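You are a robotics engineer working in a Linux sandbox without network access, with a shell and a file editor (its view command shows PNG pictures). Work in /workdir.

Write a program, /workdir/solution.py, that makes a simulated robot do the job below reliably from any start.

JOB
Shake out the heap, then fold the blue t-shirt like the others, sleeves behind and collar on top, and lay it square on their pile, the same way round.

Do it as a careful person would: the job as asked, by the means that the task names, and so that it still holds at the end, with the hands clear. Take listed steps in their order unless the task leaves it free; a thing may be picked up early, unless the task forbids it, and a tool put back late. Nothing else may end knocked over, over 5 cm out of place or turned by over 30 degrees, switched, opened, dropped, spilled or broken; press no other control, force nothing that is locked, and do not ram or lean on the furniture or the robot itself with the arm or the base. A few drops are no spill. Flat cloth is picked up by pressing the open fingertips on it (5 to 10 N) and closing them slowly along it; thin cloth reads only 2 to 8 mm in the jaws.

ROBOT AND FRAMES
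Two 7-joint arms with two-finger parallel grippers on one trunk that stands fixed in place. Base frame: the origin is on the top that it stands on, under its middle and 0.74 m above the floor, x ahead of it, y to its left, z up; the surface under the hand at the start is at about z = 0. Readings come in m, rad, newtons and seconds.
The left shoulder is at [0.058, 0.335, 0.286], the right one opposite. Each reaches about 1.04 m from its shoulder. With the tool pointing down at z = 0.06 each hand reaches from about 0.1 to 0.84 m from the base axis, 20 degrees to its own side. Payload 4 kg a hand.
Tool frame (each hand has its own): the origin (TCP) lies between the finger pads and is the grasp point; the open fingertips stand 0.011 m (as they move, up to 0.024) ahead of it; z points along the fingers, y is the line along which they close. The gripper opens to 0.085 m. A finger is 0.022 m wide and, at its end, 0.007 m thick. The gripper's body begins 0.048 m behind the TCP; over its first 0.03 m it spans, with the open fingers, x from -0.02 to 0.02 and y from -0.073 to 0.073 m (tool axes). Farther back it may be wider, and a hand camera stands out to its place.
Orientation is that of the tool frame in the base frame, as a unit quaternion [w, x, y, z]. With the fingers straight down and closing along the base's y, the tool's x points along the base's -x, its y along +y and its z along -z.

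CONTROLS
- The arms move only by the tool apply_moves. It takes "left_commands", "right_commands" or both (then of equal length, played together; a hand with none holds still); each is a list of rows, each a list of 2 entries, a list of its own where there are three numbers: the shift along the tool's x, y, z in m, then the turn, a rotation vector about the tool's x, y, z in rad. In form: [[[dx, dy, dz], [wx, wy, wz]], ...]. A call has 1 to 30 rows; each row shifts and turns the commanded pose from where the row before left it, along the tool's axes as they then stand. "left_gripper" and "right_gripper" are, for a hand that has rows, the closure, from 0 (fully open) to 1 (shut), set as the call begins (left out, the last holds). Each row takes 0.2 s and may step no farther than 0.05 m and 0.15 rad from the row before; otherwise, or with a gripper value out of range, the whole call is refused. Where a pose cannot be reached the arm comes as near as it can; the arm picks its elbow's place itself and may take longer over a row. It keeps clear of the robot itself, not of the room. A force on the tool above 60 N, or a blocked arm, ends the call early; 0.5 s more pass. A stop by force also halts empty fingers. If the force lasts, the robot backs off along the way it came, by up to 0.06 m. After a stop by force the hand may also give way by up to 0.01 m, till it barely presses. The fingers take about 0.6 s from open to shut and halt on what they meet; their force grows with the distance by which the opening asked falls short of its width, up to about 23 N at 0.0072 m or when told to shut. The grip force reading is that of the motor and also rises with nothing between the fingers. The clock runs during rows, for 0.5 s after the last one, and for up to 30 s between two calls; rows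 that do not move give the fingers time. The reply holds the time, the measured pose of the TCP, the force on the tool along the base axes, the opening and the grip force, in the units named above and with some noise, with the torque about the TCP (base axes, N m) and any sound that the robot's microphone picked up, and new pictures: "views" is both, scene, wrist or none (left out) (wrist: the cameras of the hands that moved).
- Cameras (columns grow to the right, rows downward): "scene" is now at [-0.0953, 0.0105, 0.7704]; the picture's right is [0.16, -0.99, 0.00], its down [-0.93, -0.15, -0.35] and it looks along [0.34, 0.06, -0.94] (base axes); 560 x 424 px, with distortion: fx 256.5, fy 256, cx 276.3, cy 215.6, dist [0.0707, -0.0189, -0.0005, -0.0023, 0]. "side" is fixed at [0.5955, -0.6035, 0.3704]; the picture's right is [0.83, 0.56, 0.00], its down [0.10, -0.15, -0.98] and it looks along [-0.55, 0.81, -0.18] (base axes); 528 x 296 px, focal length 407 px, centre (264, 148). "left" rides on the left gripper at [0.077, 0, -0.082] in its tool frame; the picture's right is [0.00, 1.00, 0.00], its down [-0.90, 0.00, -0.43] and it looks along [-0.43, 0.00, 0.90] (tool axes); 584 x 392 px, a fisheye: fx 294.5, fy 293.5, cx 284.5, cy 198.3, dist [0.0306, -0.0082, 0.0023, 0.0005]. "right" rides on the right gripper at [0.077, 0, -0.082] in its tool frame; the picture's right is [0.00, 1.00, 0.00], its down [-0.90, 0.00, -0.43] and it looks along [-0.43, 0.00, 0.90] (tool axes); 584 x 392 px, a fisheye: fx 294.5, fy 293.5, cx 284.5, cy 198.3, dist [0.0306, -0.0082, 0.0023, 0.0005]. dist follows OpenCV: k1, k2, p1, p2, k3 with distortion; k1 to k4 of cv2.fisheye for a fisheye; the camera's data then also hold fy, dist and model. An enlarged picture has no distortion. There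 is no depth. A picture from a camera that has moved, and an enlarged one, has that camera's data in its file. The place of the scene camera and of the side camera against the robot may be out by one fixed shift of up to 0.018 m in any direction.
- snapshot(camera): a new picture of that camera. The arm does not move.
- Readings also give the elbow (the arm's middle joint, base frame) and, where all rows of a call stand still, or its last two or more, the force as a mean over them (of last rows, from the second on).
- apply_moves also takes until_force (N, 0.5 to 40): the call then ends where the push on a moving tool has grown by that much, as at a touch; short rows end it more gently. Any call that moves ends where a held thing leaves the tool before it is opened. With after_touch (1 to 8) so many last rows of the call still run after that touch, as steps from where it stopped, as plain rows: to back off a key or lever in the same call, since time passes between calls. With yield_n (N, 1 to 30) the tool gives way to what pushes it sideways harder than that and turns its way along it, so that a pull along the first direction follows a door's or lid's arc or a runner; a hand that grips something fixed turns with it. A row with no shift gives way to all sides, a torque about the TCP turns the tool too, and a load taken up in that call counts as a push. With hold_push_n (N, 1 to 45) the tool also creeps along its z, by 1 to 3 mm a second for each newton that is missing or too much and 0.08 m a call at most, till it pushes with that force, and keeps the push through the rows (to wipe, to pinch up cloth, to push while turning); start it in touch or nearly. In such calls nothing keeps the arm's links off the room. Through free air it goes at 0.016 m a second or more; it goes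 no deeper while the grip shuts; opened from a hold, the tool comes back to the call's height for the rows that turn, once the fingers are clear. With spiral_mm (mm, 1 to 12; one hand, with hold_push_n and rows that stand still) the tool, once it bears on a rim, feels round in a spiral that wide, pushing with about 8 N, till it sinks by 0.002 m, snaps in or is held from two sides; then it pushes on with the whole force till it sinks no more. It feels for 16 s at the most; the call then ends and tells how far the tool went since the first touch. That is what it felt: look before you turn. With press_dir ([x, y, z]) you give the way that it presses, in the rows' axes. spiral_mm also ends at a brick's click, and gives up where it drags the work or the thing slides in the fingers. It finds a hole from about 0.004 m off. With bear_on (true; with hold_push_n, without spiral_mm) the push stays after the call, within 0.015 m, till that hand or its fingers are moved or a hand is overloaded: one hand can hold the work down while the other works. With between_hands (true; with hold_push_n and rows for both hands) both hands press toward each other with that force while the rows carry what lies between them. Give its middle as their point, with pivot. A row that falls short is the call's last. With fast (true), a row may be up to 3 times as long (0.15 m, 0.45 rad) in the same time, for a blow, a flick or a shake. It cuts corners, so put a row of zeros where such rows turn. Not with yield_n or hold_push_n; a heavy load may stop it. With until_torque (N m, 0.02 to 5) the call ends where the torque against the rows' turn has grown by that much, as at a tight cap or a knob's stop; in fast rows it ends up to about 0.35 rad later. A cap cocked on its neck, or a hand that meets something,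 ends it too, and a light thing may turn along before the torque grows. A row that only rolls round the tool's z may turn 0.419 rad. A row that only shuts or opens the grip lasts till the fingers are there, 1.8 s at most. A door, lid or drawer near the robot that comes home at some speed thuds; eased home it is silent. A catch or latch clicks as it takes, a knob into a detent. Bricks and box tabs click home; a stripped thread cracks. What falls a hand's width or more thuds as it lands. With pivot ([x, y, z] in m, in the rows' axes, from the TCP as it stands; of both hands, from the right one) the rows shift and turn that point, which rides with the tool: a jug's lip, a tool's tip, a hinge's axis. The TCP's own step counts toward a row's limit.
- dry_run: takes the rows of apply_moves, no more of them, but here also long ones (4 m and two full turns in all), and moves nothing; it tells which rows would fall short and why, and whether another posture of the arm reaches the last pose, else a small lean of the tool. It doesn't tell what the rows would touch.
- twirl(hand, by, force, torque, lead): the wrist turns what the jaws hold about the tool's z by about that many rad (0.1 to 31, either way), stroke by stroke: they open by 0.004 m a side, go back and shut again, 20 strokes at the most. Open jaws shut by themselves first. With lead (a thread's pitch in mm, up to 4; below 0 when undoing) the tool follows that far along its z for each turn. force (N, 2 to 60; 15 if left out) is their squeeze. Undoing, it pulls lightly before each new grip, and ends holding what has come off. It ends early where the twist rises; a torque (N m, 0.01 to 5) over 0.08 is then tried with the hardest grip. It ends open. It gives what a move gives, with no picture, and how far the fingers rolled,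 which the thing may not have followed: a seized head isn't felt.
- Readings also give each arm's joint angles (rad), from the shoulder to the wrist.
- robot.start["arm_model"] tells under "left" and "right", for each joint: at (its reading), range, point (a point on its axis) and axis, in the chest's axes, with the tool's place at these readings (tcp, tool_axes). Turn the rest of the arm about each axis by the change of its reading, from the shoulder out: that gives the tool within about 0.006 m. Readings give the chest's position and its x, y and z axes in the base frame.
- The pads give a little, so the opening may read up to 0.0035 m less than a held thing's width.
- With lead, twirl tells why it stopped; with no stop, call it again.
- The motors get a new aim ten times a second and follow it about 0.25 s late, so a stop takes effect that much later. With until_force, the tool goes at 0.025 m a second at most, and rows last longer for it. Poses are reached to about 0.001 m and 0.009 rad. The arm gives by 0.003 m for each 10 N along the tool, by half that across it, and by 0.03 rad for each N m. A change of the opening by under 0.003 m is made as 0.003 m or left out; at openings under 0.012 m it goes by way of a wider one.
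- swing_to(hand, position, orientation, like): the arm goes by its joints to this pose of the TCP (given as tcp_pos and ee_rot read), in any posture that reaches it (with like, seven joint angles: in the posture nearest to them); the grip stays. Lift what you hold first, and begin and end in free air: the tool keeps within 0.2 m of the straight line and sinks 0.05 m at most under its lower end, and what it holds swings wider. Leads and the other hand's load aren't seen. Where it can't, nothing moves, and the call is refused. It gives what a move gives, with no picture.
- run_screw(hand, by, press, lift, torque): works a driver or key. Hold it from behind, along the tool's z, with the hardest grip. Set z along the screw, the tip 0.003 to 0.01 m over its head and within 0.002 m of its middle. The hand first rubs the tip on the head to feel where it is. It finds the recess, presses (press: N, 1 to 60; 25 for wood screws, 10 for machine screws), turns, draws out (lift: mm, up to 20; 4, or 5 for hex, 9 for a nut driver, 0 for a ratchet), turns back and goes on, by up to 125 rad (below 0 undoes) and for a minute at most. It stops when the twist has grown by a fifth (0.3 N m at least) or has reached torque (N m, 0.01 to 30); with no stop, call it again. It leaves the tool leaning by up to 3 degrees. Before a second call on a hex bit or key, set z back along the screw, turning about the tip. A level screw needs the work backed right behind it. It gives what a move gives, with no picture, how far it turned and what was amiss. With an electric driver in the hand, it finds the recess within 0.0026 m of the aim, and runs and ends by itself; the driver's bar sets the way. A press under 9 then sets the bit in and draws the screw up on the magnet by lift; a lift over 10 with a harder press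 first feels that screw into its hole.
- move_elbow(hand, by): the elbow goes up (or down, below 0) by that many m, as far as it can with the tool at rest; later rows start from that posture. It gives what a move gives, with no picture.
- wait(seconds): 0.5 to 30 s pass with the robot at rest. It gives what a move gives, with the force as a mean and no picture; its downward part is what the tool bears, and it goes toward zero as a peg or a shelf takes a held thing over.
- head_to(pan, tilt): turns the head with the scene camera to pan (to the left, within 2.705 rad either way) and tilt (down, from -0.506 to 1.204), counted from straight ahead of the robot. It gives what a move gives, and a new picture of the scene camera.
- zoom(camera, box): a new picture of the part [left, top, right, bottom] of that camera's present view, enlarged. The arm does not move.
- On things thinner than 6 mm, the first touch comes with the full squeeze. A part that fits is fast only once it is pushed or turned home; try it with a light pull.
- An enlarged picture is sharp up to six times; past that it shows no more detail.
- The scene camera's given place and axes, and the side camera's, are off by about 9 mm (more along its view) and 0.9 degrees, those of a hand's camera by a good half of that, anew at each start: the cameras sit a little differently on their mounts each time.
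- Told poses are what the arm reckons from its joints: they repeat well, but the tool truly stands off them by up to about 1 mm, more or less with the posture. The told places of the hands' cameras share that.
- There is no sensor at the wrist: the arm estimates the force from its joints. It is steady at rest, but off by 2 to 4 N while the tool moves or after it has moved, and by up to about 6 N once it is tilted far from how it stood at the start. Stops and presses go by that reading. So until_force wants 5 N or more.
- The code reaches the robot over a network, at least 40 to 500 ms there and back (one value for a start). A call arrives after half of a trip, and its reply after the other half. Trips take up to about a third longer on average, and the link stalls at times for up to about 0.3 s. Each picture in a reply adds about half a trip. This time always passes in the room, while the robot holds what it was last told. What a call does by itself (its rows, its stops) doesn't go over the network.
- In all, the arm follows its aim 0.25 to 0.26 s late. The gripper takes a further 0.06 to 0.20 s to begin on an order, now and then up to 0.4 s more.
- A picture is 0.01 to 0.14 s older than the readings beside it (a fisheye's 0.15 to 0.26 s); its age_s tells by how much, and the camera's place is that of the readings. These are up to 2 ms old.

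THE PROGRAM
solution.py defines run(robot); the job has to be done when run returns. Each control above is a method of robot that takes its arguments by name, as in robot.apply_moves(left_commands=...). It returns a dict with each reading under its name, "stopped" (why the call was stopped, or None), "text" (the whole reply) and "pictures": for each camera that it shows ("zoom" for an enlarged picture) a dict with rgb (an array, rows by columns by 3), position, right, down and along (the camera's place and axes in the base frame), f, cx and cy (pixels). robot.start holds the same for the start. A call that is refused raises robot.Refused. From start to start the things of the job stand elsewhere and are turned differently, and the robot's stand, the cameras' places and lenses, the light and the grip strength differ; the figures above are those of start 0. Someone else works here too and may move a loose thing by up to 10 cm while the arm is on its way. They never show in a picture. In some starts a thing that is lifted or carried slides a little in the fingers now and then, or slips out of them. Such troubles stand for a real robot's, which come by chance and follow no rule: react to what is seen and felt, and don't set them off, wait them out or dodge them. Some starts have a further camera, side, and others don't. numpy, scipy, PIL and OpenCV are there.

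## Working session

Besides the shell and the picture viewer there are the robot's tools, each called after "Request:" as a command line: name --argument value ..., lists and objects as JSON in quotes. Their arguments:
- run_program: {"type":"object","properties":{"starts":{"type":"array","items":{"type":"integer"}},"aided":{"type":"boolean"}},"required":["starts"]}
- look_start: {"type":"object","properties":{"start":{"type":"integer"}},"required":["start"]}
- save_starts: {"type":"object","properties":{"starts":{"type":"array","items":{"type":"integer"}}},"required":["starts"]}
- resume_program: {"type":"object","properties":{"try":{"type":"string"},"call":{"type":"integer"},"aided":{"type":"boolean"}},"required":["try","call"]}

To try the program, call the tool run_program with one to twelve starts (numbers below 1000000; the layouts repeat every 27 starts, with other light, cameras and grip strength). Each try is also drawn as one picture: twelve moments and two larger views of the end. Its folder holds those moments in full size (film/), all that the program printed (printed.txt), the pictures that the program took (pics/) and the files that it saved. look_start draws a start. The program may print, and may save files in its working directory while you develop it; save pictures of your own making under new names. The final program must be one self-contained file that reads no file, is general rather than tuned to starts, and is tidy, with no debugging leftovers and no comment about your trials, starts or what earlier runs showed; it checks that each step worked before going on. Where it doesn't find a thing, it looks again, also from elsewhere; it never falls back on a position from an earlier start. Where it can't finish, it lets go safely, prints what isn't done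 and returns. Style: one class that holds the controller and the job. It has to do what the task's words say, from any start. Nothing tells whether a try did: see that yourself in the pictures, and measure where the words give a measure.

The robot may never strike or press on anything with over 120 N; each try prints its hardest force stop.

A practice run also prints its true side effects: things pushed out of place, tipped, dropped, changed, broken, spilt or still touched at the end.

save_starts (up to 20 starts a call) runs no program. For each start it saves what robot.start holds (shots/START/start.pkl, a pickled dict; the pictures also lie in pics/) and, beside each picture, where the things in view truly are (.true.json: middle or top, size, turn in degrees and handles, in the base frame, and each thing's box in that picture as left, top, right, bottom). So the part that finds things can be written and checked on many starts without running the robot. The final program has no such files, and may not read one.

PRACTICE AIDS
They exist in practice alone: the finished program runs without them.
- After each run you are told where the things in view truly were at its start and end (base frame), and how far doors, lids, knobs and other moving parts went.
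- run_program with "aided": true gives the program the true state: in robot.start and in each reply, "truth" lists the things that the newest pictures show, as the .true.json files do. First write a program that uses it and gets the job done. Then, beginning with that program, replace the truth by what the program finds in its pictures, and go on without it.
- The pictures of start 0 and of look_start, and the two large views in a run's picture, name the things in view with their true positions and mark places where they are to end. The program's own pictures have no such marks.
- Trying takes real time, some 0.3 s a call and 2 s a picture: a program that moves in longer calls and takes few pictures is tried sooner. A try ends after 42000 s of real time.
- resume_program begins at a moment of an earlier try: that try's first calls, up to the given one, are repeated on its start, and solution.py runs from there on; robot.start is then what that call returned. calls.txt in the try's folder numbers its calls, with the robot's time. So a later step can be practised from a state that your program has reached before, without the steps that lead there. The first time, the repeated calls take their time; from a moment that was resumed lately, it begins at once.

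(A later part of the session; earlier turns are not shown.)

```bash
cd /workdir/dev; ls; cat build.sh; wc -l src/*; cat src/a_head*; cat src/f_job*
```

```text
all2.sh
basins.pkl
basins.py
build.sh
cost.py
dbg.py
draw.py
e1.py
e2.py
e3.py
ed.py
final_v11.py
geo.py
kin.py
layouts.py
lib0.py
lib1.py
load.py
looks.py
mock0.py
mock1.py
mock2.py
piles.py
probes.pkl
sheet.py
src
src_v1
src_v10
src_v11
src_v11a
src_v2
src_v3
src_v4
src_v5
src_v6
src_v7
src_v8
src_v9
t_b2.py
t_bas.py
t_bas2.py
t_bas3.py
t_bas4.py
t_bas5.py
t_bench.py
t_bias.py
t_c.py
t_cal.py
t_cal2.py
t_cal3.py
t_cal4.py
t_col.py
t_coll.py
t_ease.py
t_end.py
t_f.py
t_far.py
t_fin.py
t_fin0.py
t_fk.py
t_flare.py
t_flip.py
t_foot.py
t_free.py
t_hang.py
t_hang2.py
t_hangs.py
t_heap.py
t_hem.py
t_hemlog.py
t_neat.py
t_null.py
t_outline.py
t_p100.py
t_pile.py
t_pk.py
t_plan.py
t_probe.py
t_probe2.py
t_roll.py
t_room.py
t_room2.py
t_room3.py
t_see.py
t_show.py
t_spots.py
t_st.py
t_st2.py
t_st3.py
t_stack.py
t_stack2.py
t_stack3.py
t_strip.py
t_toe.py
t_track.py
t_trail.py
t_true.py
t_tuck.py
t_two.py
t_two2.py
t_v.py
v1.py
v2.py
v3.py
why.py
x1.py
x2.py
x3.py
x4.py
x5.py
x6.py
#!/bin/bash
cd /workdir/dev; cat src/[a-f]_*.py > /workdir/solution.py
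if [ $# -gt 0 ]; then sed -i 's/plan.cost, plan.strain, plan.clear = best\[0\]/plan.terms = best[1][0]; plan.cost, plan.strain, plan.clear = best[0]/; s/shirt.overview = overview/shirt.overview, shirt.picture = overview, pictures[0]/' /workdir/solution.py; fi
for n in "$@"; do cat $n >> /workdir/solution.py; done
  172 src/a_head.py
  315 src/b_motion.py
  333 src/c_see.py
   57 src/d_room.py
  256 src/e_cloth.py
  239 src/f_job.py
 1372 total
"""Shakes out a heaped blue t-shirt, folds it like those on the pile and lays it on top of them.

The basin is slid aside to make room, and back at the end. The heap is shaken out by its ends and then by its hem, both
sides are tucked under, and the strip is hung in half and trailed onto the pile. The shirt is looked at after every step,
and what is seen decides the next one.
"""
import itertools
from collections import Counter
from contextlib import suppress
from types import SimpleNamespace

import cv2
import numpy as np
from scipy.ndimage import map_coordinates
from scipy.optimize import least_squares, minimize
from scipy.spatial.transform import Rotation

HANDS = ("left", "right")
SIDE = {"left": 1, "right": -1}

# The robot: link lengths, and balls (x, y, z, radius) that stand for its shape.
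UPPER_ARM, FOREARM, WRIST_TO_TCP, TCP_TO_TIP, FULL_GAP = 0.4208, 0.3143, 0.3095, 0.024, 0.085
HAND_BALLS = np.array([
    [0, 0.015, 0.008, 0.014], [0, -0.015, 0.008, 0.014], [0, 0.024, -0.03, 0.018], [0, -0.024, -0.03, 0.018],
    [0, 0.036, -0.068, 0.026], [0, -0.036, -0.068, 0.026], [0, 0, -0.115, 0.042], [0.077, 0, -0.092, 0.034],
    [0.055, 0, -0.16, 0.04], [0, 0, -0.18, 0.046], [0, 0, -0.245, 0.046], [0, 0, -0.31, 0.052]])
UPPER_ARM_BALLS = np.array([[0.32, 0, 0, 0.066], [0.24, 0, 0, 0.068], [0.16, 0.015, 0, 0.072], [0.08, 0.01, 0, 0.068],
                            [0, 0.03, 0, 0.072], [0, -0.015, 0, 0.08]])
ARM_RADII = np.r_[HAND_BALLS[:, 3], 0.045, 0.045, 0.05, 0.055, UPPER_ARM_BALLS[:, 3]]
JOINT_MARGINS = np.array([[0.12, 0.1, 0.12, 0.35, 0.15, 0.12, 0.15], [-0.12, -0.1, -0.12, -0.08, -0.15, -0.12, -0.15]]).T
STEEPEST_LEAN = 0.95
MAST_BALLS = np.array(
    [[0, 0, 0.02, 0.05], [0, 0, 0.07, 0.045], [0.055, 0, 0.095, 0.035], [-0.055, 0, 0.095, 0.035], [-0.09, 0, 0.8, 0.095]]
    + [[-0.17 * (z - 0.1), 0, z, 0.037 - 0.03 * z] for z in np.arange(0.15, 0.73, 0.05)])
PARK = {hand: np.array([0.33, 0.54 * SIDE[hand]]) for hand in HANDS}
PARK_HEIGHT, HANG_HEIGHT, FETCH_HEIGHT = 0.23, 0.47, 0.38
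PASSAGE = ((0.17, 0.14), (0, 0.165))
HANDIEST = np.array([0.42, 0.04])
FRONT_VIEW = dict(pan=0.0, tilt=1.05)

# How far a waypoint lets the tool stray: in yaw, in lean and from level fingertips (rad), and from its place (m).
FREE, LOOSE, HANG, CARRY = (1.0, 0.6, 9, 0), (0.7, 0.45, 9, 0), (0.45, 0.6, 9, 0.012), (0.3, 0.45, 9, 0)
PLACE, PINCH, FIXED, ROAM = (0.12, 0.25, 9, 0), (0.12, 0.35, 0.01, 0), (0.004, 0.004, 9, 0), (1.5, 0.6, 9, 0.025)
RAISE, THREAD, LAND, LEAVE = (0.15, 0.6, 9, 0.006), (0.25, 0.6, 9, 0.04), (0.25, 0.6, 9, 0.006), (0.2, 0.25, 9, 0.012)

# The things. A t-shirt's outline is given as (along, across), from the middle of its hem.
BASIN_HALF, BASIN_HEIGHT = np.array([0.1475, 0.1125]), 0.085
BASIN_SEARCH = (np.array([0.55, 0.0]), 0.3)
HEAP_HEIGHT, COLLAR_RISE = 0.115, 0.012
PILE_HALF, PILE_HEIGHT, PILE_EDGE_HEIGHT, PACKET_EDGE_HEIGHT = np.array([0.1145, 0.0945]), 0.04, 0.031, 0.058
HALF_OUTLINE = np.array([[0, 0.154], [0.24, 0.158], [0.25, 0.195], [0.305, 0.215],
                         [0.38, 0.165], [0.415, 0.068], [0.43, 0.05], [0.416, 0.02]])
OUTLINE = np.vstack([HALF_OUTLINE, HALF_OUTLINE[::-1] * [1, -1]])
SHIRT_LENGTH, HEM_WIDTH = OUTLINE[:, 0].max(), 2 * OUTLINE[0, 1]
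PRINT_AT = np.array([0.273, 0])
HALF_HUNG = np.array([[-0.02, 0.23], [0.04, 0.23], [0.1, 0.16], [0.31, 0.155]])
HUNG_OUTLINE = np.vstack([HALF_HUNG, HALF_HUNG[::-1] * [1, -1]])
SHIRT_AREA = cv2.contourArea(OUTLINE.astype(np.float32))
STATIONS = np.arange(0.05, 0.38, 0.02)
CELL = 0.003

# Pinching: the jaws' opening, how far inside the cloth's edge they go, and how far they sweep along it as they shut.
HEAP_GAP, HEAP_INSET, HEAP_SWEEP = 0.04, 0.015, 0.003
HEM_GAP, HEM_INSET, HEM_SWEEP = 0.034, np.array([0.017, 0.013]), 0.011
TUCK_GAP, TUCK_INSET = 0.036, 0.016
FOLD_GAP, FOLD_INSET = 0.06, 0.034

# Shaking and laying down: the strokes, how far the cloth is dragged to smooth it, and how the fingers wipe off it.
STROKES, SLACK, DRAG, WIPE, WIPE_RISE = [(0.09, 0, -0.03), (0, 0, 0.015)] * 2, 0.009, 0.06, 0.03, 0.025
LAYING_LEAN, FOLDING_LEAN = 0.2, 0.48

# Tucking a side under: the crease's distance from the middle line, its slant, and what its rounding takes up.
CREASE, TAPER, ROUNDING, OVERSHOOT, TAUT = 0.087, 0.01, 0.005, 0.028, 0.002

# Stacking. The hands toe in to keep the hanging halves from flaring; TRAILING holds shares of the way and heights.
FOLDED_LENGTH, FOLD_TAUT, TOE_IN, CARRY_HEIGHT = 0.228, 0.003, 0.2, 0.27
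TRAILING = ((0, 0.196), (0.35, 0.16), (0.6, 0.12), (0.77, 0.08), (0.9, 0.04))
TOUCH_DOWN, LET_GO = np.array([PILE_HALF[0] - 0.01, 0.006]), np.array([0.026 - PILE_HALF[0], 0])
HAND_SPACING, SKEWS = 0.158, (0, -0.14)

# What counts as neat, how many steps are spent on it, and how many must be left for a fresh start.
EDGE_TOLERANCE, STICKING_OUT, MOST_STEPS, FRESH_START = 0.023, 0.018, 28, 12


class Unfinished(Exception):
    """The job cannot be carried on."""


class Setback(Exception):
    """A step went wrong, so the shirt has to be looked at afresh."""


class Blocked(Setback):
    """A step cannot be done with the shirt where it lies."""


def unit(angle):
    return np.stack([np.cos(angle), np.sin(angle)], -1)


def bearing(vector):
    return np.arctan2(vector[..., 1], vector[..., 0])


def length(vector):
    return np.linalg.norm(vector, axis=-1)


def wrap(angle):
    return (angle + np.pi) % (2 * np.pi) - np.pi


def turned(points, angle):
    """Plane points turned about the origin."""
    x, y = np.moveaxis(np.asarray(points, float), -1, 0)
    return np.stack([x * np.cos(angle) - y * np.sin(angle), x * np.sin(angle) + y * np.cos(angle)], -1)


def lifted(places, height):
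    return np.concatenate([places, np.full_like(places[..., :1], height)], -1)


def box(centre, angle, half, height=0.0):
    return SimpleNamespace(centre=np.array(centre, float), angle=angle, half=np.array(half, float), height=height)


def local(frame, points):
    return turned(points - frame.centre, -frame.angle)


def placed(frame, points):
    return frame.centre + turned(points, frame.angle)


def box_distance(shape, points):
    """Distance of plane points from a rectangle, negative inside it."""
    over = np.abs(local(shape, points)) - shape.half
    return length(np.maximum(over, 0)) + np.minimum(over.max(-1), 0)


def box_corners(shape):
    return placed(shape, shape.half * [[1, 1], [-1, 1], [-1, -1], [1, -1]])


def along_edges(polygon, count):
    """So many evenly spaced points round a polygon."""
    ring = np.vstack([polygon, polygon[:1]])
    run = np.r_[0, np.cumsum(length(np.diff(ring, axis=0)))]
    at = np.linspace(0, run[-1], count, endpoint=False)
    return np.stack([np.interp(at, run, ring[:, 0]), np.interp(at, run, ring[:, 1])], -1)


def waypoint(place, height, yaw, freedom, lean=(0, 0), firmness=0):
    """A place for the fingertips. The jaws close across the yaw. The lean is the level part of the way from the fingertips
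    to the wrist; the firmness tells how strictly it holds along the yaw."""
    return np.r_[place, height, yaw, lean, freedom, firmness]


class ShirtFolder:
    """The controller of both arms and the head, and the job."""

    def __init__(self, robot):
        self.robot, self.state = robot, robot.start
        self.model = {hand: SimpleNamespace(**{key: np.array(value) for key, value in model.items()})
                      for hand, model in robot.start["arm_model"].items() if hand in HANDS}
        self.chest = np.array(robot.start["chest position"])
        self.shoulder = {hand: self.chest + np.r_[model.point[0, :2], model.point[1, 2]] for hand, model in self.model.items()}
        columns = [[*self.shoulder[hand][:2], z, 0.05 + 0.04 * z] for hand in HANDS for z in np.linspace(0.04, 0.29, 5)]
        self.body = np.vstack([MAST_BALLS, columns])
        self.mount = {camera: np.zeros(9) for camera in ("scene",) + HANDS}
        self.view = self.table = self.basin = self.pile = self.tucked = None
        self.basin_track, self.failures, self.chance = [], Counter(), np.random.default_rng(0)

    # ---- Looking ----

    def turn_head(self, view):
        if view != self.view:
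            self.call("head_to", **view)
            self.view = view
        return self.picture("scene")

    def close_ups(self, place, views):
        """Pictures of a place by both hand cameras, from one or two viewpoints each."""
        routes = {}
        for hand, side in SIDE.items():
            route = [waypoint(place + (0.06, 0.15 * side), 0.21, np.pi, CARRY),
                     waypoint(place + (0.12, 0.17 * side), 0.29, np.pi * (1 + 0.92 * side), CARRY)][:views]
            routes[hand] = [self.parked(hand, route[0]), *route, self.parked(hand, route[-1])]
        plan, pictures = self.easiest([self.draft(routes)], []), []
        with suppress(Blocked):
            for index in range(views):
                self.follow(plan, index, index + 1) if index else self.set_out(plan)
                self.call("wait", seconds=0.5)
                pictures += [self.picture(hand) for hand in HANDS]
            self.follow(plan, views, views + 1)
        self.park()
        return pictures

    def survey(self):
        """Finds the table, the pile and the basin, and fits the cameras' mounts."""
        self.park()
        overviews = [self.turn_head(FRONT_VIEW)]
        for pan in (2.0, -2.0, 1.0, -1.0, 2.7):
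            self.pile_view = dict(pan=pan, tilt=1.2)
            overviews.append(self.turn_head(self.pile_view))
            self.table = self.find_table(overviews)
            self.pile = self.find_pile(overviews[-1])
            if self.pile:
                break
        else:
            raise Unfinished("the pile of folded shirts is not to be seen")
        rear = lifted(box_corners(box(self.pile.centre, 0, (0.24, 0.24))), 0)
        ahead = lifted(box_corners(box((0.3, 0), 0, (0.22, 0.3))), 0)
        pictures = [self.enlarged(overviews[-1], rear)]
        between = self.turn_head(dict(self.pile_view, pan=pan / 2))
        pictures += [self.enlarged(between, rear), self.enlarged(between, ahead)]
        front = self.turn_head(FRONT_VIEW)
        pictures.append(self.enlarged(front, [[0.08, 0.3, 0], [0.08, -0.3, 0], [0.5, 0.42, 0], [0.5, -0.42, 0], [0.8, 0, 0]]))
        self.basin = self.find_basin(front, *BASIN_SEARCH)[1]
        heap = self.find_shirt([front], 0.04)
        for place in ([heap.points.mean(0)] if heap else []) + [np.array([0.2, 0.0]), HANDIEST]:
            if self.calibrate(pictures, self.close_ups(place, 2)):
                break
        self.table, self.pile = self.find_table(overviews), self.find_pile(pictures[0]) or self.pile

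    def locate_pile(self):
        """Looks at the pile afresh, and farther round if it is not where it was."""
        for pan in (0, -0.5, 0.5):
            overview = self.turn_head(dict(self.pile_view, pan=min(self.pile_view["pan"] + pan, 2.7)))
            pile = self.find_pile(self.enlarged(overview, lifted(box_corners(box(self.pile.centre, 0, (0.22, 0.22))), 0)))
            if pile:
                self.pile = pile
                return
        raise Unfinished("the pile of folded shirts is not to be seen")

    def look(self, view=FRONT_VIEW, height=0.006):
        """The shirt as it lies now, or None. A heap's foot hides behind its top, so the hands look at it as well."""
        for _ in range(3):
            overview = self.turn_head(view)
            shirt = self.find_shirt([overview], height)
            if shirt is None or view is FRONT_VIEW and shirt.points[:, 0].mean() < 0.05:
                return None
            pictures = [self.enlarged(overview, lifted(box_corners(box(
                (shirt.rim.min(0) + shirt.rim.max(0)) / 2, 0, np.ptp(shirt.rim, axis=0) / 2 + 0.02)), height))]
            if shirt.share < 0.35 and view is FRONT_VIEW:
                pictures += self.close_ups(shirt.points.mean(0), 1)
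                if self.has_moved(self.blue, overview, self.picture("scene")):
                    continue
            shirt = self.find_shirt(pictures, height)
            if shirt:
                shirt.overview = overview
                return shirt
        return None

    def look_behind(self):
        for view in (self.pile_view, *(dict(pan=pan, tilt=1.2) for pan in (1.0, 2.7, -1.0, -2.0, 0.0))):
            shirt = self.look(view, PACKET_EDGE_HEIGHT)
            if shirt:
                return shirt
        raise Unfinished("the blue shirt is not to be seen")

    # ---- The job ----

    def attempt(self, step, *arguments):
        """Whether a step went through. If not, the hands are parked and the failure is counted against it."""
        try:
            step(*arguments)
        except Setback as setback:
            self.failures[step] += 1.5 if isinstance(setback, Blocked) else 1
            self.park()
            return False
        self.failures.clear()
        return True

    def check_basin(self, picture):
        """Fails if a picture clearly shows the basin elsewhere than where it was."""
        clarity, basin = self.find_basin(picture, self.basin.centre, 0.12)
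        basin.angle = self.basin.angle + wrap(2 * (basin.angle - self.basin.angle)) / 2
        shift = length(box_corners(basin) - box_corners(self.basin)).mean()
        if clarity > 0.045 and shift > (0.025 if picture["camera"] == "scene" else 0.016):
            self.basin = basin
            raise Setback("the basin has been moved")

    def slide_basin(self, way, plan):
        (hand,), last = plan.hands, len(plan.keys) - 1
        self.set_out(plan, gap=0.05)
        self.call("wait", seconds=0.5)
        self.check_basin(self.picture(hand))
        self.check_basin(dict(self.follow(plan, 1, 2, views="scene")["pictures"]["scene"], camera="scene"))
        self.follow(plan, 2, 3, step=0.02)
        self.move({hand: []}, rest=1, gap=0)
        self.check_hold(plan.hands)
        for index, goal in enumerate(way[1:], 3):
            self.basin_track.append(self.basin)
            poses = self.stretch_of(plan, index, index + 1)
            stopped = self.move(poses, step=0.03)["stopped"]
            shortfall = (poses[hand][-1][0] - self.pose(hand)[0])[:2]
            self.basin = box(goal.centre - shortfall, goal.angle, BASIN_HALF, BASIN_HEIGHT)
            if stopped or length(shortfall) > 0.015:
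                raise Blocked(stopped or "an arm fell short")
            self.check_hold(plan.hands)
        self.follow(plan, last - 2, last, gap=0.035, rest=3)

    def make_room(self):
        """Slides the basin along the table's edge, out of the way, and works out where the shirt can be spread."""
        self.basin = self.find_basin(self.turn_head(FRONT_VIEW), *BASIN_SEARCH)[1]
        while self.failures.total() < 5:
            heap = self.find_shirt([self.turn_head(FRONT_VIEW)], 0.04) or self.look_behind()
            things = [box(heap.points.mean(0), 0, (0.08, 0.08), HEAP_HEIGHT)]
            plans = ((way, self.basin_plan(way, things)) for way in self.basin_ways(heap.rim))
            way, plan = next(((way, plan) for way, plan in plans if plan and plan.strain < 4), (None, None))
            if plan is None or self.attempt(self.slide_basin, way, plan):
                break
        spots, least = self.spots(OUTLINE, np.radians(np.arange(40, 125, 14)), self.basin), max(1.55 - self.pile.angle, 0.85)
        if spots[0][0] > 40:
            raise Unfinished("there is no room to spread the shirt")
        self.flat_spots = [(handicap + 100 * max(least - angle, 0), place, angle) for handicap, place, angle in spots]
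        self.middle = np.mean([place + SHIRT_LENGTH / 2 * unit(angle) for _, place, angle in spots], 0)

    def restore_basin(self):
        """Slides the basin back to where it stood, unless the shirt lies in its way."""
        if not self.basin_track:
            return
        (home, *track), shirt = self.basin_track, self.find_shirt([self.turn_head(FRONT_VIEW)])
        if shirt and min(box_distance(basin, shirt.points).min() for basin in self.basin_track) < 0:
            raise Unfinished("the shirt lies in its way")
        for _ in range(4):
            far = length(self.basin.centre - home.centre)
            if far < 0.025 and abs(self.basin.angle - home.angle) < 0.25:
                return
            way = [self.basin, *(basin for basin in track[::-1] if length(basin.centre - home.centre) < far - 0.03), home]
            plan = self.basin_plan(way, [])
            if plan is None:
                break
            if self.attempt(self.slide_basin, way, plan):
                self.attempt(self.check_basin, self.picture("scene"))
        raise Unfinished("the hands cannot get at it")

    def lies_neatly(self, shirt, done):
        """The shirt's frame if it lies flat and face up, with no side folded but those that were tucked; else None."""
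        if self.tucked is None or shirt.emblem is None:
            return None
        misfit, frame = self.fit_front(shirt)
        whole = frame.filled > 0.94 and frame.short < 0.01 + 0.005 * done.count(self.shake_by_hem) + 0.01 * len(self.tucked)
        straight = all(self.flank(shirt, frame, side).max() < CREASE + 0.022 for side in {1, -1} - {*frame.spread})
        return frame if misfit < 0.0065 and whole and straight and {*frame.spread, *self.tucked} == {1, -1} else None

    def lies_on_pile(self, shirt):
        """Whether the shirt lies the right way round on the pile, at its size and edges, and with nothing sticking out."""
        if shirt.emblem is None or local(self.pile, shirt.emblem)[0] > 0:
            return False
        rim = local(self.pile, shirt.rim)
        overhang = np.array([rim.max(0), -rim.min(0)]) - PILE_HALF
        body = self.best_rectangle(2.0 * shirt.mask - 1, shirt.places, shirt.points.mean(0),
                                   self.pile.angle + np.radians(np.arange(-10, 11, 2)))
        colours, seen, places = self.top_view(shirt.overview, box(self.pile.centre, 0, (0.22, 0.22)), CELL, PILE_HEIGHT)
        bare = seen & self.yellow(colours) & (colours[..., 0] > 0.7 * np.median(colours[self.blue(colours), 2]))
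        bare &= (self.outside(shirt, places) > 0.015) & (box_distance(self.table, places) < -0.04)
        return (np.abs([*overhang, overhang.sum(0)]).max() < EDGE_TOLERANCE and not self.blob(bare).any()
                and box_distance(body, shirt.rim).max() < STICKING_OUT)

    def next_steps(self, shirt, done):
        """The steps that suit a shirt on the table, the best first, each with its further arguments."""
        steps, frame = [], self.lies_neatly(shirt, done)
        if frame:
            steps.append((self.tuck if frame.spread else self.stack, frame))
        misfit, frame = self.fit_hem(shirt)
        if misfit < 0.009:
            face_up = shirt.emblem is not None and (
                shirt.wings is None or (shirt.wings - shirt.emblem) @ unit(frame.angle) > -0.015)
            if done[-1] == self.shake_by_shoulders or face_up and (done[-1] != self.shake_by_hem or steps):
                steps.append((self.shake_by_hem, frame))
            steps.append((self.shake_by_shoulders, frame))
        aslant = done[-1] == self.shake_by_ends and done.count(self.shake_by_ends) % 3 > 0
        return steps + [(self.shake_by_ends, aslant or self.failures[self.shake_by_ends] > 1), (self.fetch,)]

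    def fold_and_stack(self):
        """Looks at the shirt and takes the step that suits it, till it lies folded on the pile."""
        done = [None]
        for steps_left in range(MOST_STEPS, 0, -1):
            shirt = self.look()
            if shirt:
                steps = self.next_steps(shirt, done)
            else:
                shirt, steps = self.look_behind(), [(self.fetch,)]
                if done[-1] == self.stack and self.lies_on_pile(shirt):
                    return
                if steps_left < FRESH_START:
                    break
            step, *arguments = next((step for step in steps if self.failures[step[0]] < 3), [None])
            if step is None:
                raise Unfinished("the hands cannot get at it")
            if self.attempt(step, shirt, *arguments):
                done.append(step)
        raise Unfinished("it would not come to lie neatly")

    def work(self):
        """Does the job, and puts the basin back even if the job has to be given up."""
        for stages, aim in (((self.survey, self.make_room, self.fold_and_stack), "the blue t-shirt is not folded on the pile"),
                            ((self.restore_basin,), "the basin is not back in its place")):
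            try:
                for stage in stages:
                    stage()
            except Exception as trouble:
                print(f"Not done: {aim}: {trouble}.")
                with suppress(Unfinished, Setback):
                    self.park()


def run(robot):
    ShirtFolder(robot).work()
```

```bash
cd /workdir/dev; cat x3.py; cat src/b_motion*
```

```text
class Dev(Dev):
    def note(self, tag):
        t = self.thing('blue t')
        if t: self.story.append('%s top %.0f mid %.0f neck %s' % (tag, 1000 * t['top_z'], 1000 * t['centre'][2], (1000 * np.r_[local(self.pile, np.array(t['neck'][:2])), t['neck'][2]]).round().astype(int).tolist()))
        self.log('  NOTE', self.story[-1])

    def tips_to(self, hands, stops, **options):
        return self.move(self.shifted({h: [np.r_[(x - local(self.pile, self.here(h)[:2])[0]) * unit(self.pile.angle), z - self.here(h)[2]] for x, z in stops] for h in hands}), **options)

    def let_go(self, plan, at, gap=0.02):
        if 'stack' not in [f.name for f in __import__('traceback').extract_stack()]: return super().let_go(plan, at, gap)
        with suppress(Blocked):
            ShirtFolder.follow(self, plan, at, at + 1, step=0.015, gap=gap, rest=2)
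        x0 = local(self.pile, self.here('left')[:2])[0]
        self.tips_to(HANDS, [(x0, 0.11)], step=0.03, views='both'); self.note('free')
        v = self.st % 3
        if v == 0: self.tips_to(HANDS, [(-0.08, 0.11), (-0.08, 0.075), (-0.08, 0.052)], step=0.025); self.tips_to(HANDS, [(-0.08, 0.11), (x0, 0.12)], step=0.025, views='both')
        if v == 1: self.tips_to(HANDS, [(-0.065, 0.11), (-0.065, 0.075), (-0.07, 0.055), (-0.085, 0.055)], step=0.025); self.tips_to(HANDS, [(-0.09, 0.11), (x0, 0.12)], step=0.025, views='both')
        if v == 2: self.tips_to(HANDS, [(-0.04, 0.11), (-0.045, 0.065), (-0.13, 0.06)], step=0.025); self.tips_to(HANDS, [(x0, 0.12)], step=0.025, views='both')
        self.note('v%d' % v)
        self.withdraw(plan, at + 1)

    def pat(self):
        spots = placed(self.pile, [(-0.085, 0), (-0.02, 0), (0.045, 0)])
        stops, choices = np.array([self.middle] + [stop for stop in (*PASSAGE, (-0.17, 0.29)) if stop[0] > spots[0][0] - 0.06] + [spots[0]]), []
        for hand in HANDS:
            yaws = np.unwrap(self.azimuth(hand, stops)) + np.pi
            way = [waypoint(stop, 0.3, yaw, ROAM) for stop, yaw in zip(stops, yaws)]
            yaw = yaws[-1] + wrap(2 * (self.pile.angle - yaws[-1])) / 2
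            down = [waypoint(s, z, yaw, PINCH) for s in spots for z in (0.11, 0.053, 0.11)]
            choices.append({hand: [*way, *down, *way[::-1]]})
        plan, at = self.easiest(self.drafts(choices), [self.basin, self.pile]), len(stops) + 1
        self.set_out(plan, gap=0.04); self.follow(plan, 1, at, views='wrist'); self.note('pre')
        for k in range(3):
            self.follow(plan, at + 3 * k - (k > 0), at + 3 * k + 1, step=0.025); self.follow(plan, at + 3 * k + 1, at + 3 * k + 2, step=0.025, views='wrist'); self.note('p%d' % k)
        self.withdraw(plan, at + 8)

    def fold_and_stack(self):
        super().fold_and_stack(); self.note('end')
        with suppress(Exception): self.call('zoom', camera='side', box=self.side_box())
        self.attempt(self.pat); self.lies_on_pile(self.look_behind()); self.note('end2')
        with suppress(Exception): self.call('zoom', camera='side', box=self.side_box())

    def side_box(self):
        p = self.robot.start['pictures']['side']; d = np.r_[self.pile.centre, 0.05] - p['position']; z = d @ p['along']
        u, v = p['cx'] + p['f'] * (d @ p['right']) / z, p['cy'] + p['f'] * (d @ p['down']) / z
        return [int(u - 60), int(v - 34), int(u + 60), int(v + 34)]


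def trial(f, robot):
    f.limit = 8200
    try:
        f.work()
    finally:
        print(f.story); f.log(f.story)

    # ---- Planning: the fingertips' way is given, the arms' postures along it are chosen ----

    def azimuth(self, hand, place):
        return bearing(np.asarray(place)[..., :2] - self.shoulder[hand][:2])

    def posture(self, hand, joints):
        """The tool's pose at these joint angles, the joints' axes, and balls that stand for the arm."""
        model = self.model[hand]
        turns = Rotation.from_rotvec(((joints - model.at)[..., None] * model.axis).reshape(-1, 3)).as_matrix()
        frame, place = np.broadcast_to(np.eye(3), (*joints.shape[:-1], 3, 3)), self.chest
        points, hinges = [], []
        for turn, link, axis in zip(np.moveaxis(turns.reshape(*joints.shape, 3, 3), -3, 0),
                                    np.diff(model.point, axis=0, prepend=0), model.axis):
            place = place + frame @ link
            points.append(place), hinges.append(frame @ axis)
            frame = frame @ turn
        tcp, axes = place + frame @ (model.tcp - model.point[6]), frame @ model.tool_axes.T
        shoulder, elbow, wrist = points[1::2]
        balls = [tcp[..., None, :] + HAND_BALLS[:, :3] @ np.swapaxes(axes, -1, -2),
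                 wrist[..., None, :] + np.linspace(0.25, 1, 4)[:, None] * (elbow - wrist)[..., None, :],
                 shoulder[..., None, :] + UPPER_ARM_BALLS[:, :2] @ np.stack([(elbow - shoulder) / UPPER_ARM, hinges[1]], -2)]
        return SimpleNamespace(joints=joints, tcp=tcp, axes=axes, points=np.stack(points, -2), hinges=np.stack(hinges, -2),
                               balls=np.concatenate(balls, -2))

    def elbow_up(self, hand, route):
        """Rough joint angles along a route, with the tool upright and the arm in front of the mast."""
        arm = route[:, :3] + (0, 0, WRIST_TO_TCP + TCP_TO_TIP) - self.shoulder[hand]
        azimuth, radius = np.unwrap(bearing(arm)), np.maximum(length(arm[:, :2]), 0.26)
        behind = (SIDE[hand] * route[route[:, 0] < 0.1, 1].sum() < 0) & (SIDE[hand] * azimuth < -1.48)
        azimuth[behind], radius[behind] = -1.75 * SIDE[hand], 0.53
        chord = np.minimum(np.hypot(radius, arm[:, 2]), 0.68)
        pitch = np.arctan2(radius, arm[:, 2]) - np.arccos((UPPER_ARM ** 2 + chord ** 2 - FOREARM ** 2) / (2 * UPPER_ARM * chord))
        bend = np.arccos((chord ** 2 - UPPER_ARM ** 2 - FOREARM ** 2) / (2 * UPPER_ARM * FOREARM))
        spin, zero = np.sign(self.model[hand].axis[0, 2]), 0 * pitch
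        roll = route[:, 3] - azimuth - np.pi
        return np.stack([spin * azimuth, pitch, zero, bend, zero, np.pi - pitch - bend, spin * roll], -1)

    @staticmethod
    def overlap(balls, radii, others, other_radii):
        """How far each ball comes too near to the nearest of the others."""
        squares = (balls ** 2).sum(-1)[..., None] + (others ** 2).sum(-1)[..., None, :] - 2 * balls @ np.swapaxes(others, -1, -2)
        return np.maximum(0.012 + radii - (np.sqrt(np.abs(squares)) - other_radii).min(-1), 0) / 0.004

    @staticmethod
    def headroom(balls, things):
        """How far each ball of an arm is from the things and, unless it stands for a finger, from the table."""
        gaps = [np.maximum(box_distance(thing, balls[..., :2]), balls[..., 2] - thing.height) for thing in things]
        return np.min(gaps + [balls[..., 2] + np.where(np.arange(len(ARM_RADII)) < 4, 1, 0.008)], 0) - ARM_RADII

    def strain(self, hand, arm, route, things):
        """What speaks against an arm's postures along a route, as residuals for each waypoint."""
        heel, jaws, down = np.moveaxis(arm.axes, -1, 0)
        slant = (route[:, 4:6] * unit(route[:, 3])).sum(-1, keepdims=True)
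        pleat = -np.sqrt(1 - slant ** 2) * heel - slant * down
        limits = self.model[hand].range + JOINT_MARGINS
        tilt = down + np.c_[route[:, 4:6], np.sqrt(1 - length(route[:, 4:6]) ** 2)]
        excess = np.concatenate([
            (np.abs(arm.joints - limits.mean(1)) - np.ptp(limits, axis=1) / 2) / 0.04,
            (0.6 - np.hypot(arm.joints[..., [1, 5]], np.cos(arm.joints[..., [2, 4]]))) / 0.08,
            (0.016 - self.headroom(arm.balls, things)) / 0.004, (down[..., 2:] + np.cos(STEEPEST_LEAN)) / 0.04], -1)
        return np.concatenate([
            (arm.tcp + TCP_TO_TIP * down - route[:, :3]) / (0.003 + route[:, 9:10] * (1, 1, 0.3)),
            tilt / route[:, 7:8], pleat[..., 2:] * route[:, 10:],
            wrap(bearing(pleat) - route[:, 3])[..., None] / route[:, 6:7], jaws[..., 2:] / route[:, 8:9],
            arm.joints[..., [4, 6]] / 6, np.maximum(excess, 0),
            self.overlap(arm.balls[..., :18, :], ARM_RADII[:18], self.body[:, :3], self.body[:, 3]),
            self.overlap(arm.balls[..., :10, :], ARM_RADII[:10], arm.balls[..., 16:, :], ARM_RADII[16:])], -1)

    def draft(self, routes, onward=False, handicap=0):
        """A rough plan, with more waypoints between the given ones. Onward ones start from the arms' present postures."""
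        keys = [0]
        for step in np.abs(np.diff(np.array(list(routes.values())), axis=1)).max(0):
            keys.append(keys[-1] + int(max(length(step[:3]) / 0.11, step[3] / 0.7)) + 1)
        plan = SimpleNamespace(hands=tuple(routes), keys=keys, onward=onward, handicap=handicap, routes={}, arms={})
        for hand, route in routes.items():
            route, column = np.array(route), self.shoulder[hand][:2]
            table = np.c_[route, np.minimum(length(route[:, :2] - column), 0.3), route[:, 6] == FREE[0]]
            *dense, least, free = (np.interp(np.arange(keys[-1] + 1), keys, entry) for entry in table.T)
            plan.routes[hand] = dense = np.transpose(dense)
            detour = np.maximum(least - length(dense[:, :2] - column), 0) * (free > 0)
            dense[:, :2] += detour[:, None] * unit(self.azimuth(hand, dense))
            joints = self.elbow_up(hand, dense)
            if onward:
                joints[:, 1] *= np.sign(np.cos(self.joints(hand)[2]))
                joints += self.joints(hand) - joints[0]
            plan.arms[hand] = self.posture(hand, joints)
        return plan

    def refine(self, plan, things, rounds):
        """Fits a plan's joint angles to its routes by damped Gauss-Newton steps.

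        The arms follow rows with the least joint motion, so swinging an elbow round under a still tool is costly here."""
        joints = np.hstack([plan.arms[hand].joints for hand in plan.hands])
        count, width = joints.shape
        parts = {hand: slice(7 * index, 7 * index + 7) for index, hand in enumerate(plan.hands)}
        idle = [self.posture(hand, self.joints(hand)).balls for hand in HANDS if hand not in parts]
        nudges, index = np.vstack([np.zeros(width), 1e-4 * np.eye(width)])[:, None], np.arange(count)

        def judge(candidate):
            arms = {hand: self.posture(hand, (candidate + nudges)[..., part]) for hand, part in parts.items()}
            one, other = [arm.balls for arm in arms.values()] + idle
            misses = [arm.tcp + TCP_TO_TIP * arm.axes[..., 2] - plan.routes[hand][:, :3] for hand, arm in arms.items()]
            terms = np.concatenate([self.strain(hand, arm, plan.routes[hand], things) for hand, arm in arms.items()]
                                   + [(misses[0] - misses[-1]) / 0.007, self.overlap(one, ARM_RADII, other, ARM_RADII)], -1)
            stiffness = np.tile(np.eye(width) / 0.5 ** 2, (count - 1, 1, 1))
            for hand, arm in arms.items():
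                points, hinges = ((entry[0, 1:] + entry[0, :-1]) / 2 for entry in (arm.points, arm.hinges))
                swing = np.linalg.svd(np.concatenate([np.cross(hinges, points), hinges], -1))[0][..., -1] / 0.04
                stiffness[:, parts[hand], parts[hand]] += swing[:, None] * swing[..., None]
            steps = np.diff(candidate, axis=0)
            pulls = np.einsum("nij,nj->ni", stiffness, steps)
            return (terms[0] ** 2).sum() + (pulls * steps).sum(), terms, stiffness, pulls

        best, damping = judge(joints), 100.0
        for _ in range(rounds):
            cost, terms, stiffness, pulls = best
            slopes = (terms[1:] - terms[0]) / 1e-4
            normal = np.zeros((count, width, count, width))
            normal[index, :, index] = np.einsum("inm,jnm->nij", slopes, slopes) + damping * np.eye(width)
            normal[0, :, 0] += 1e9 * plan.onward * np.eye(width)
            for first, second in itertools.product((0, 1), repeat=2):
                normal[index[:-1] + first, :, index[:-1] + second] += stiffness * (-1) ** (first + second)
            gradient = np.einsum("inm,nm->ni", slopes, terms[0]) - np.diff(pulls, axis=0, prepend=0, append=0)
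            step = np.linalg.solve(normal.reshape(joints.size, -1), -gradient.ravel()).reshape(joints.shape)
            step /= np.maximum(np.abs(step).max(1, keepdims=True) / 0.25, 1)
            trial = judge(joints + step)
            steps = np.diff(joints + step, axis=0)
            gain = cost - (trial[1][0] ** 2).sum() - np.einsum("ni,nij,nj", steps, stiffness, steps)
            if gain > 0:
                joints, best = joints + step, trial
            damping *= 1 / 3 if gain > 0 else 5
            if 0 < gain < 0.003 * cost and damping < 10 or damping > 1e6:
                break
        plan.cost, plan.strain, plan.clear = best[0], (best[1][0] ** 2).sum(-1).max(), True
        for hand, part in parts.items():
            plan.arms[hand] = arm = self.posture(hand, joints[:, part])
            miss = (plan.routes[hand][:, :3] - TCP_TO_TIP * arm.axes[..., 2] - arm.tcp) * (plan.routes[hand][:, 9:10] == 0)
            arm.tcp = arm.tcp + miss
            plan.clear &= length(miss).max() < 0.02 and self.headroom(arm.balls + miss[:, None], things).min() > 0.004
        return plan

    def easiest(self, drafts, things):
        """The best of some drafts, refined. After failures, the less easy ones get their chance."""
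        for plan in drafts:
            plan.handicap += 30 * self.failures.total() * self.chance.random()
        for rounds, kept in ((12, 5), (40, 2), (80, 1)):
            refined = [self.refine(plan, things, rounds) for plan in drafts]
            drafts = sorted(refined, key=lambda plan: plan.cost + plan.handicap)[:kept]
        return drafts[0]

    def parked(self, hand, near=None):
        """The waypoint off to the side, with the wrist rolled as it is at the waypoint near."""
        roll = 0 if near is None else np.clip(near[3] - self.azimuth(hand, near) - np.pi, -2.6, 2.6)
        return waypoint(PARK[hand], PARK_HEIGHT, self.azimuth(hand, PARK[hand]) + np.pi + roll, FREE)

    def drafts(self, choices, back=True, flip=np.pi):
        """Drafts from the parking places along each choice of routes, for all flips of the yaws that the wrists allow."""
        found = []
        for routes in choices:
            variants = []
            for hand, route in routes.items():
                route = np.array(route)
                roll = self.elbow_up(hand, route)[route[:, 6] < LOOSE[0], 6] * np.sign(self.model[hand].axis[0, 2])
                turns = [turn for turn in flip * np.arange(-6, 7) if np.abs(roll + turn).max() < 3.6]
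                flipped = [route + turn * np.eye(route.shape[1])[3] for turn in turns or [-flip * np.round(roll.mean() / flip)]]
                variants.append([[self.parked(hand, r[0]), *r] + [self.parked(hand, r[-1])] * back for r in flipped])
            found += [self.draft(dict(zip(routes, variant))) for variant in itertools.product(*variants)]
        return found

    @staticmethod
    def with_return(plan, *stretches):
        """A plan that goes on backward through some stretches of its own, each given by two waypoints."""
        back = [index for first, last in stretches for index in range(plan.keys[first], plan.keys[last] - 1, -1)]
        order = [*range(plan.keys[-1] + 1), *back]
        plan.keys = [position for position, index in enumerate(order) if index in plan.keys]
        plan.arms = {hand: SimpleNamespace(**{name: values[order] for name, values in vars(arm).items()})
                     for hand, arm in plan.arms.items()}
        return plan

    # ---- Moving ----

    def call(self, control, **arguments):
        try:
            reply = getattr(self.robot, control)(**arguments)
        except self.robot.Refused as refusal:
            self.state = self.robot.wait(seconds=0.5)
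            raise Blocked(f"{control} was refused: {refusal}") from refusal
        if "left_tcp_pos" in reply:
            self.state = reply
        return reply

    def joints(self, hand):
        return np.array(self.state[hand + "_joint angles"])

    def pose(self, hand):
        return np.array(self.state[hand + "_tcp_pos"]), Rotation.from_quat(np.roll(self.state[hand + "_ee_rot"], -1))

    def here(self, hand):
        """The hand's present pose as a waypoint."""
        tcp, rotation = self.pose(hand)
        _, jaws, down = rotation.as_matrix().T
        usual = self.azimuth(hand, tcp) + np.pi + np.sign(self.model[hand].axis[0, 2]) * self.joints(hand)[4::2].sum()
        tip = tcp + TCP_TO_TIP * down
        return waypoint(tip[:2], tip[2], usual + wrap(bearing(jaws) - np.pi / 2 - usual), CARRY, -down[:2])

    def rows(self, poses, step):
        """Rows from where the hands stand through poses, a list of (TCP, rotation) for each hand."""
        rows = {hand: [] for hand in poses}
        last = {hand: self.pose(hand) for hand in poses}
        for goals in zip(*poses.values()):
            moves = {hand: (goal[0] - last[hand][0], (last[hand][1].inv() * goal[1]).as_rotvec())
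                     for hand, goal in zip(poses, goals)}
            count = int(max(max(length(shift) / step, length(turn) / max(3 * step, 0.1)) for shift, turn in moves.values())) + 1
            for hand, goal in zip(poses, goals):
                shift, turn = moves[hand]
                frames = last[hand][1] * Rotation.from_rotvec(np.arange(count)[:, None] / count * turn)
                rows[hand] += [[row.tolist(), (turn / count).tolist()] for row in frames.inv().apply(shift / count)]
                last[hand] = goal
        return rows

    def move(self, poses, step=0.049, gap=None, rest=0, **options):
        """Moves through poses after some rows of rest; gap sets the jaws as the move begins. A load goes in short stages."""
        rows = self.rows(poses, step)
        rows = {hand: [[[0, 0, 0], [0, 0, 0]]] * rest + rows[hand] for hand in rows}
        if gap is not None:
            options.update({hand + "_gripper": max(1 - gap / FULL_GAP, 0) for hand in rows})
        count, loaded = len(next(iter(rows.values()))), min(self.state[hand + "_finger_gap"] for hand in rows) < 0.012
        stage = 8 if "until_force" in options else 10 if loaded else 30
        for part in np.array_split(np.arange(count), -(-count // stage)):
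            reply = self.call("apply_moves", **{hand + "_commands": [rows[hand][i] for i in part] for hand in rows}, **options)
            if reply["stopped"] or "out of reach" in reply["text"]:
                break
        return reply

    def shifted(self, shifts):
        """Poses for moves of the hands, by lists of shifts from where they stand."""
        return {hand: [(self.pose(hand)[0] + shift, self.pose(hand)[1]) for shift in shifts[hand]] for hand in shifts}

    @staticmethod
    def stretch_of(plan, first, last):
        """A plan's poses from its waypoint first to its waypoint last, forward or backward, without the first."""
        sense = 1 if last > first else -1
        span = range(plan.keys[first] + sense, plan.keys[last] + sense, sense)
        return {hand: [(arm.tcp[i], Rotation.from_matrix(arm.axes[i])) for i in span] for hand, arm in plan.arms.items()}

    def travel(self, poses, **options):
        """Moves through poses to the last one, even if something slips from the jaws or an arm lags on the way."""
        for _ in range(3):
            reply = self.move(poses, **options)
            gaps = self.nearest(poses)
            if gaps[-1] < 0.015 and not reply["stopped"]:
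                return reply
            if reply["stopped"] and "left the tool" not in reply["stopped"]:
                break
            poses = {hand: poses[hand][min(gaps.argmin() + 1, len(gaps) - 1):] for hand in poses}
        raise Blocked(reply["stopped"] or "an arm fell short")

    def follow(self, plan, first, last, **options):
        return self.travel(self.stretch_of(plan, first, last), **options)

    def nearest(self, poses):
        """How far the hands are from each of some poses."""
        return np.max([length([tcp for tcp, _ in poses[hand]] - self.pose(hand)[0]) for hand in poses], 0)

    def retrace(self, plan, first, last):
        """Goes back to a plan's waypoint first, from wherever the hands stand on the way to its waypoint last."""
        poses = self.stretch_of(plan, last, first)
        nearest = self.nearest(poses).argmin()
        self.travel({hand: poses[hand][nearest:] for hand in poses}, step=0.035)

    def withdraw(self, plan, first):
        """Takes the empty hands along the rest of a plan. If an arm sticks, they go on by their joints, stage by stage."""
        last = len(plan.keys) - 1
        try:
            self.follow(plan, first, last)
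        except Blocked:
            reached = plan.keys[first] + 1 + self.nearest(self.stretch_of(plan, first, last)).argmin()
            for index, hand in itertools.product([key for key in plan.keys if key >= reached], plan.hands):
                with suppress(Blocked):
                    self.swing(hand, plan.arms[hand], index)
            self.park()

    def swing(self, hand, arm, index=0):
        """Takes an arm by its joints to one of its planned postures."""
        orientation = np.roll(Rotation.from_matrix(arm.axes[index]).as_quat(), 1)
        return self.call("swing_to", hand=hand, position=arm.tcp[index].tolist(), orientation=orientation.tolist(),
                         like=arm.joints[index].tolist())

    def set_out(self, plan, **options):
        """Takes the parked hands to a plan's first waypoint."""
        if not plan.clear:
            raise Blocked("there is no room for the hands")
        for hand, arm in plan.arms.items():
            self.swing(hand, arm)
        return self.follow(plan, 0, 1, **options)

    def park(self):
        """Lets go, lifts the hands clear and takes them aside, if need be by way of a place in front."""
        def away():
            return sorted((hand for hand in HANDS if length(self.pose(hand)[0][:2] - PARK[hand]) > 0.03),
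                          key=lambda hand: -SIDE[hand] * self.pose(hand)[0][1])

        for hand in away():
            rise = max(0.2 - self.pose(hand)[0][2], 0)
            self.move(self.shifted({hand: [(0, 0, rise)]}), gap=max(self.state[hand + "_finger_gap"], 0.03), rest=1)
        for via in (None, None, (0.15, 0.1), (0.4, 0.1), (0.4, 0.3)):
            for hand in away():
                goal = self.parked(hand, self.here(hand))
                stops = [goal] if via is None else [waypoint(np.multiply(via, (1, SIDE[hand])), 0.3, np.pi, FREE), goal]
                for stop in stops:
                    with suppress(Blocked):
                        self.swing(hand, self.posture(hand, self.elbow_up(hand, stop[None])))
        if away():
            raise Unfinished("an arm is stuck")
```

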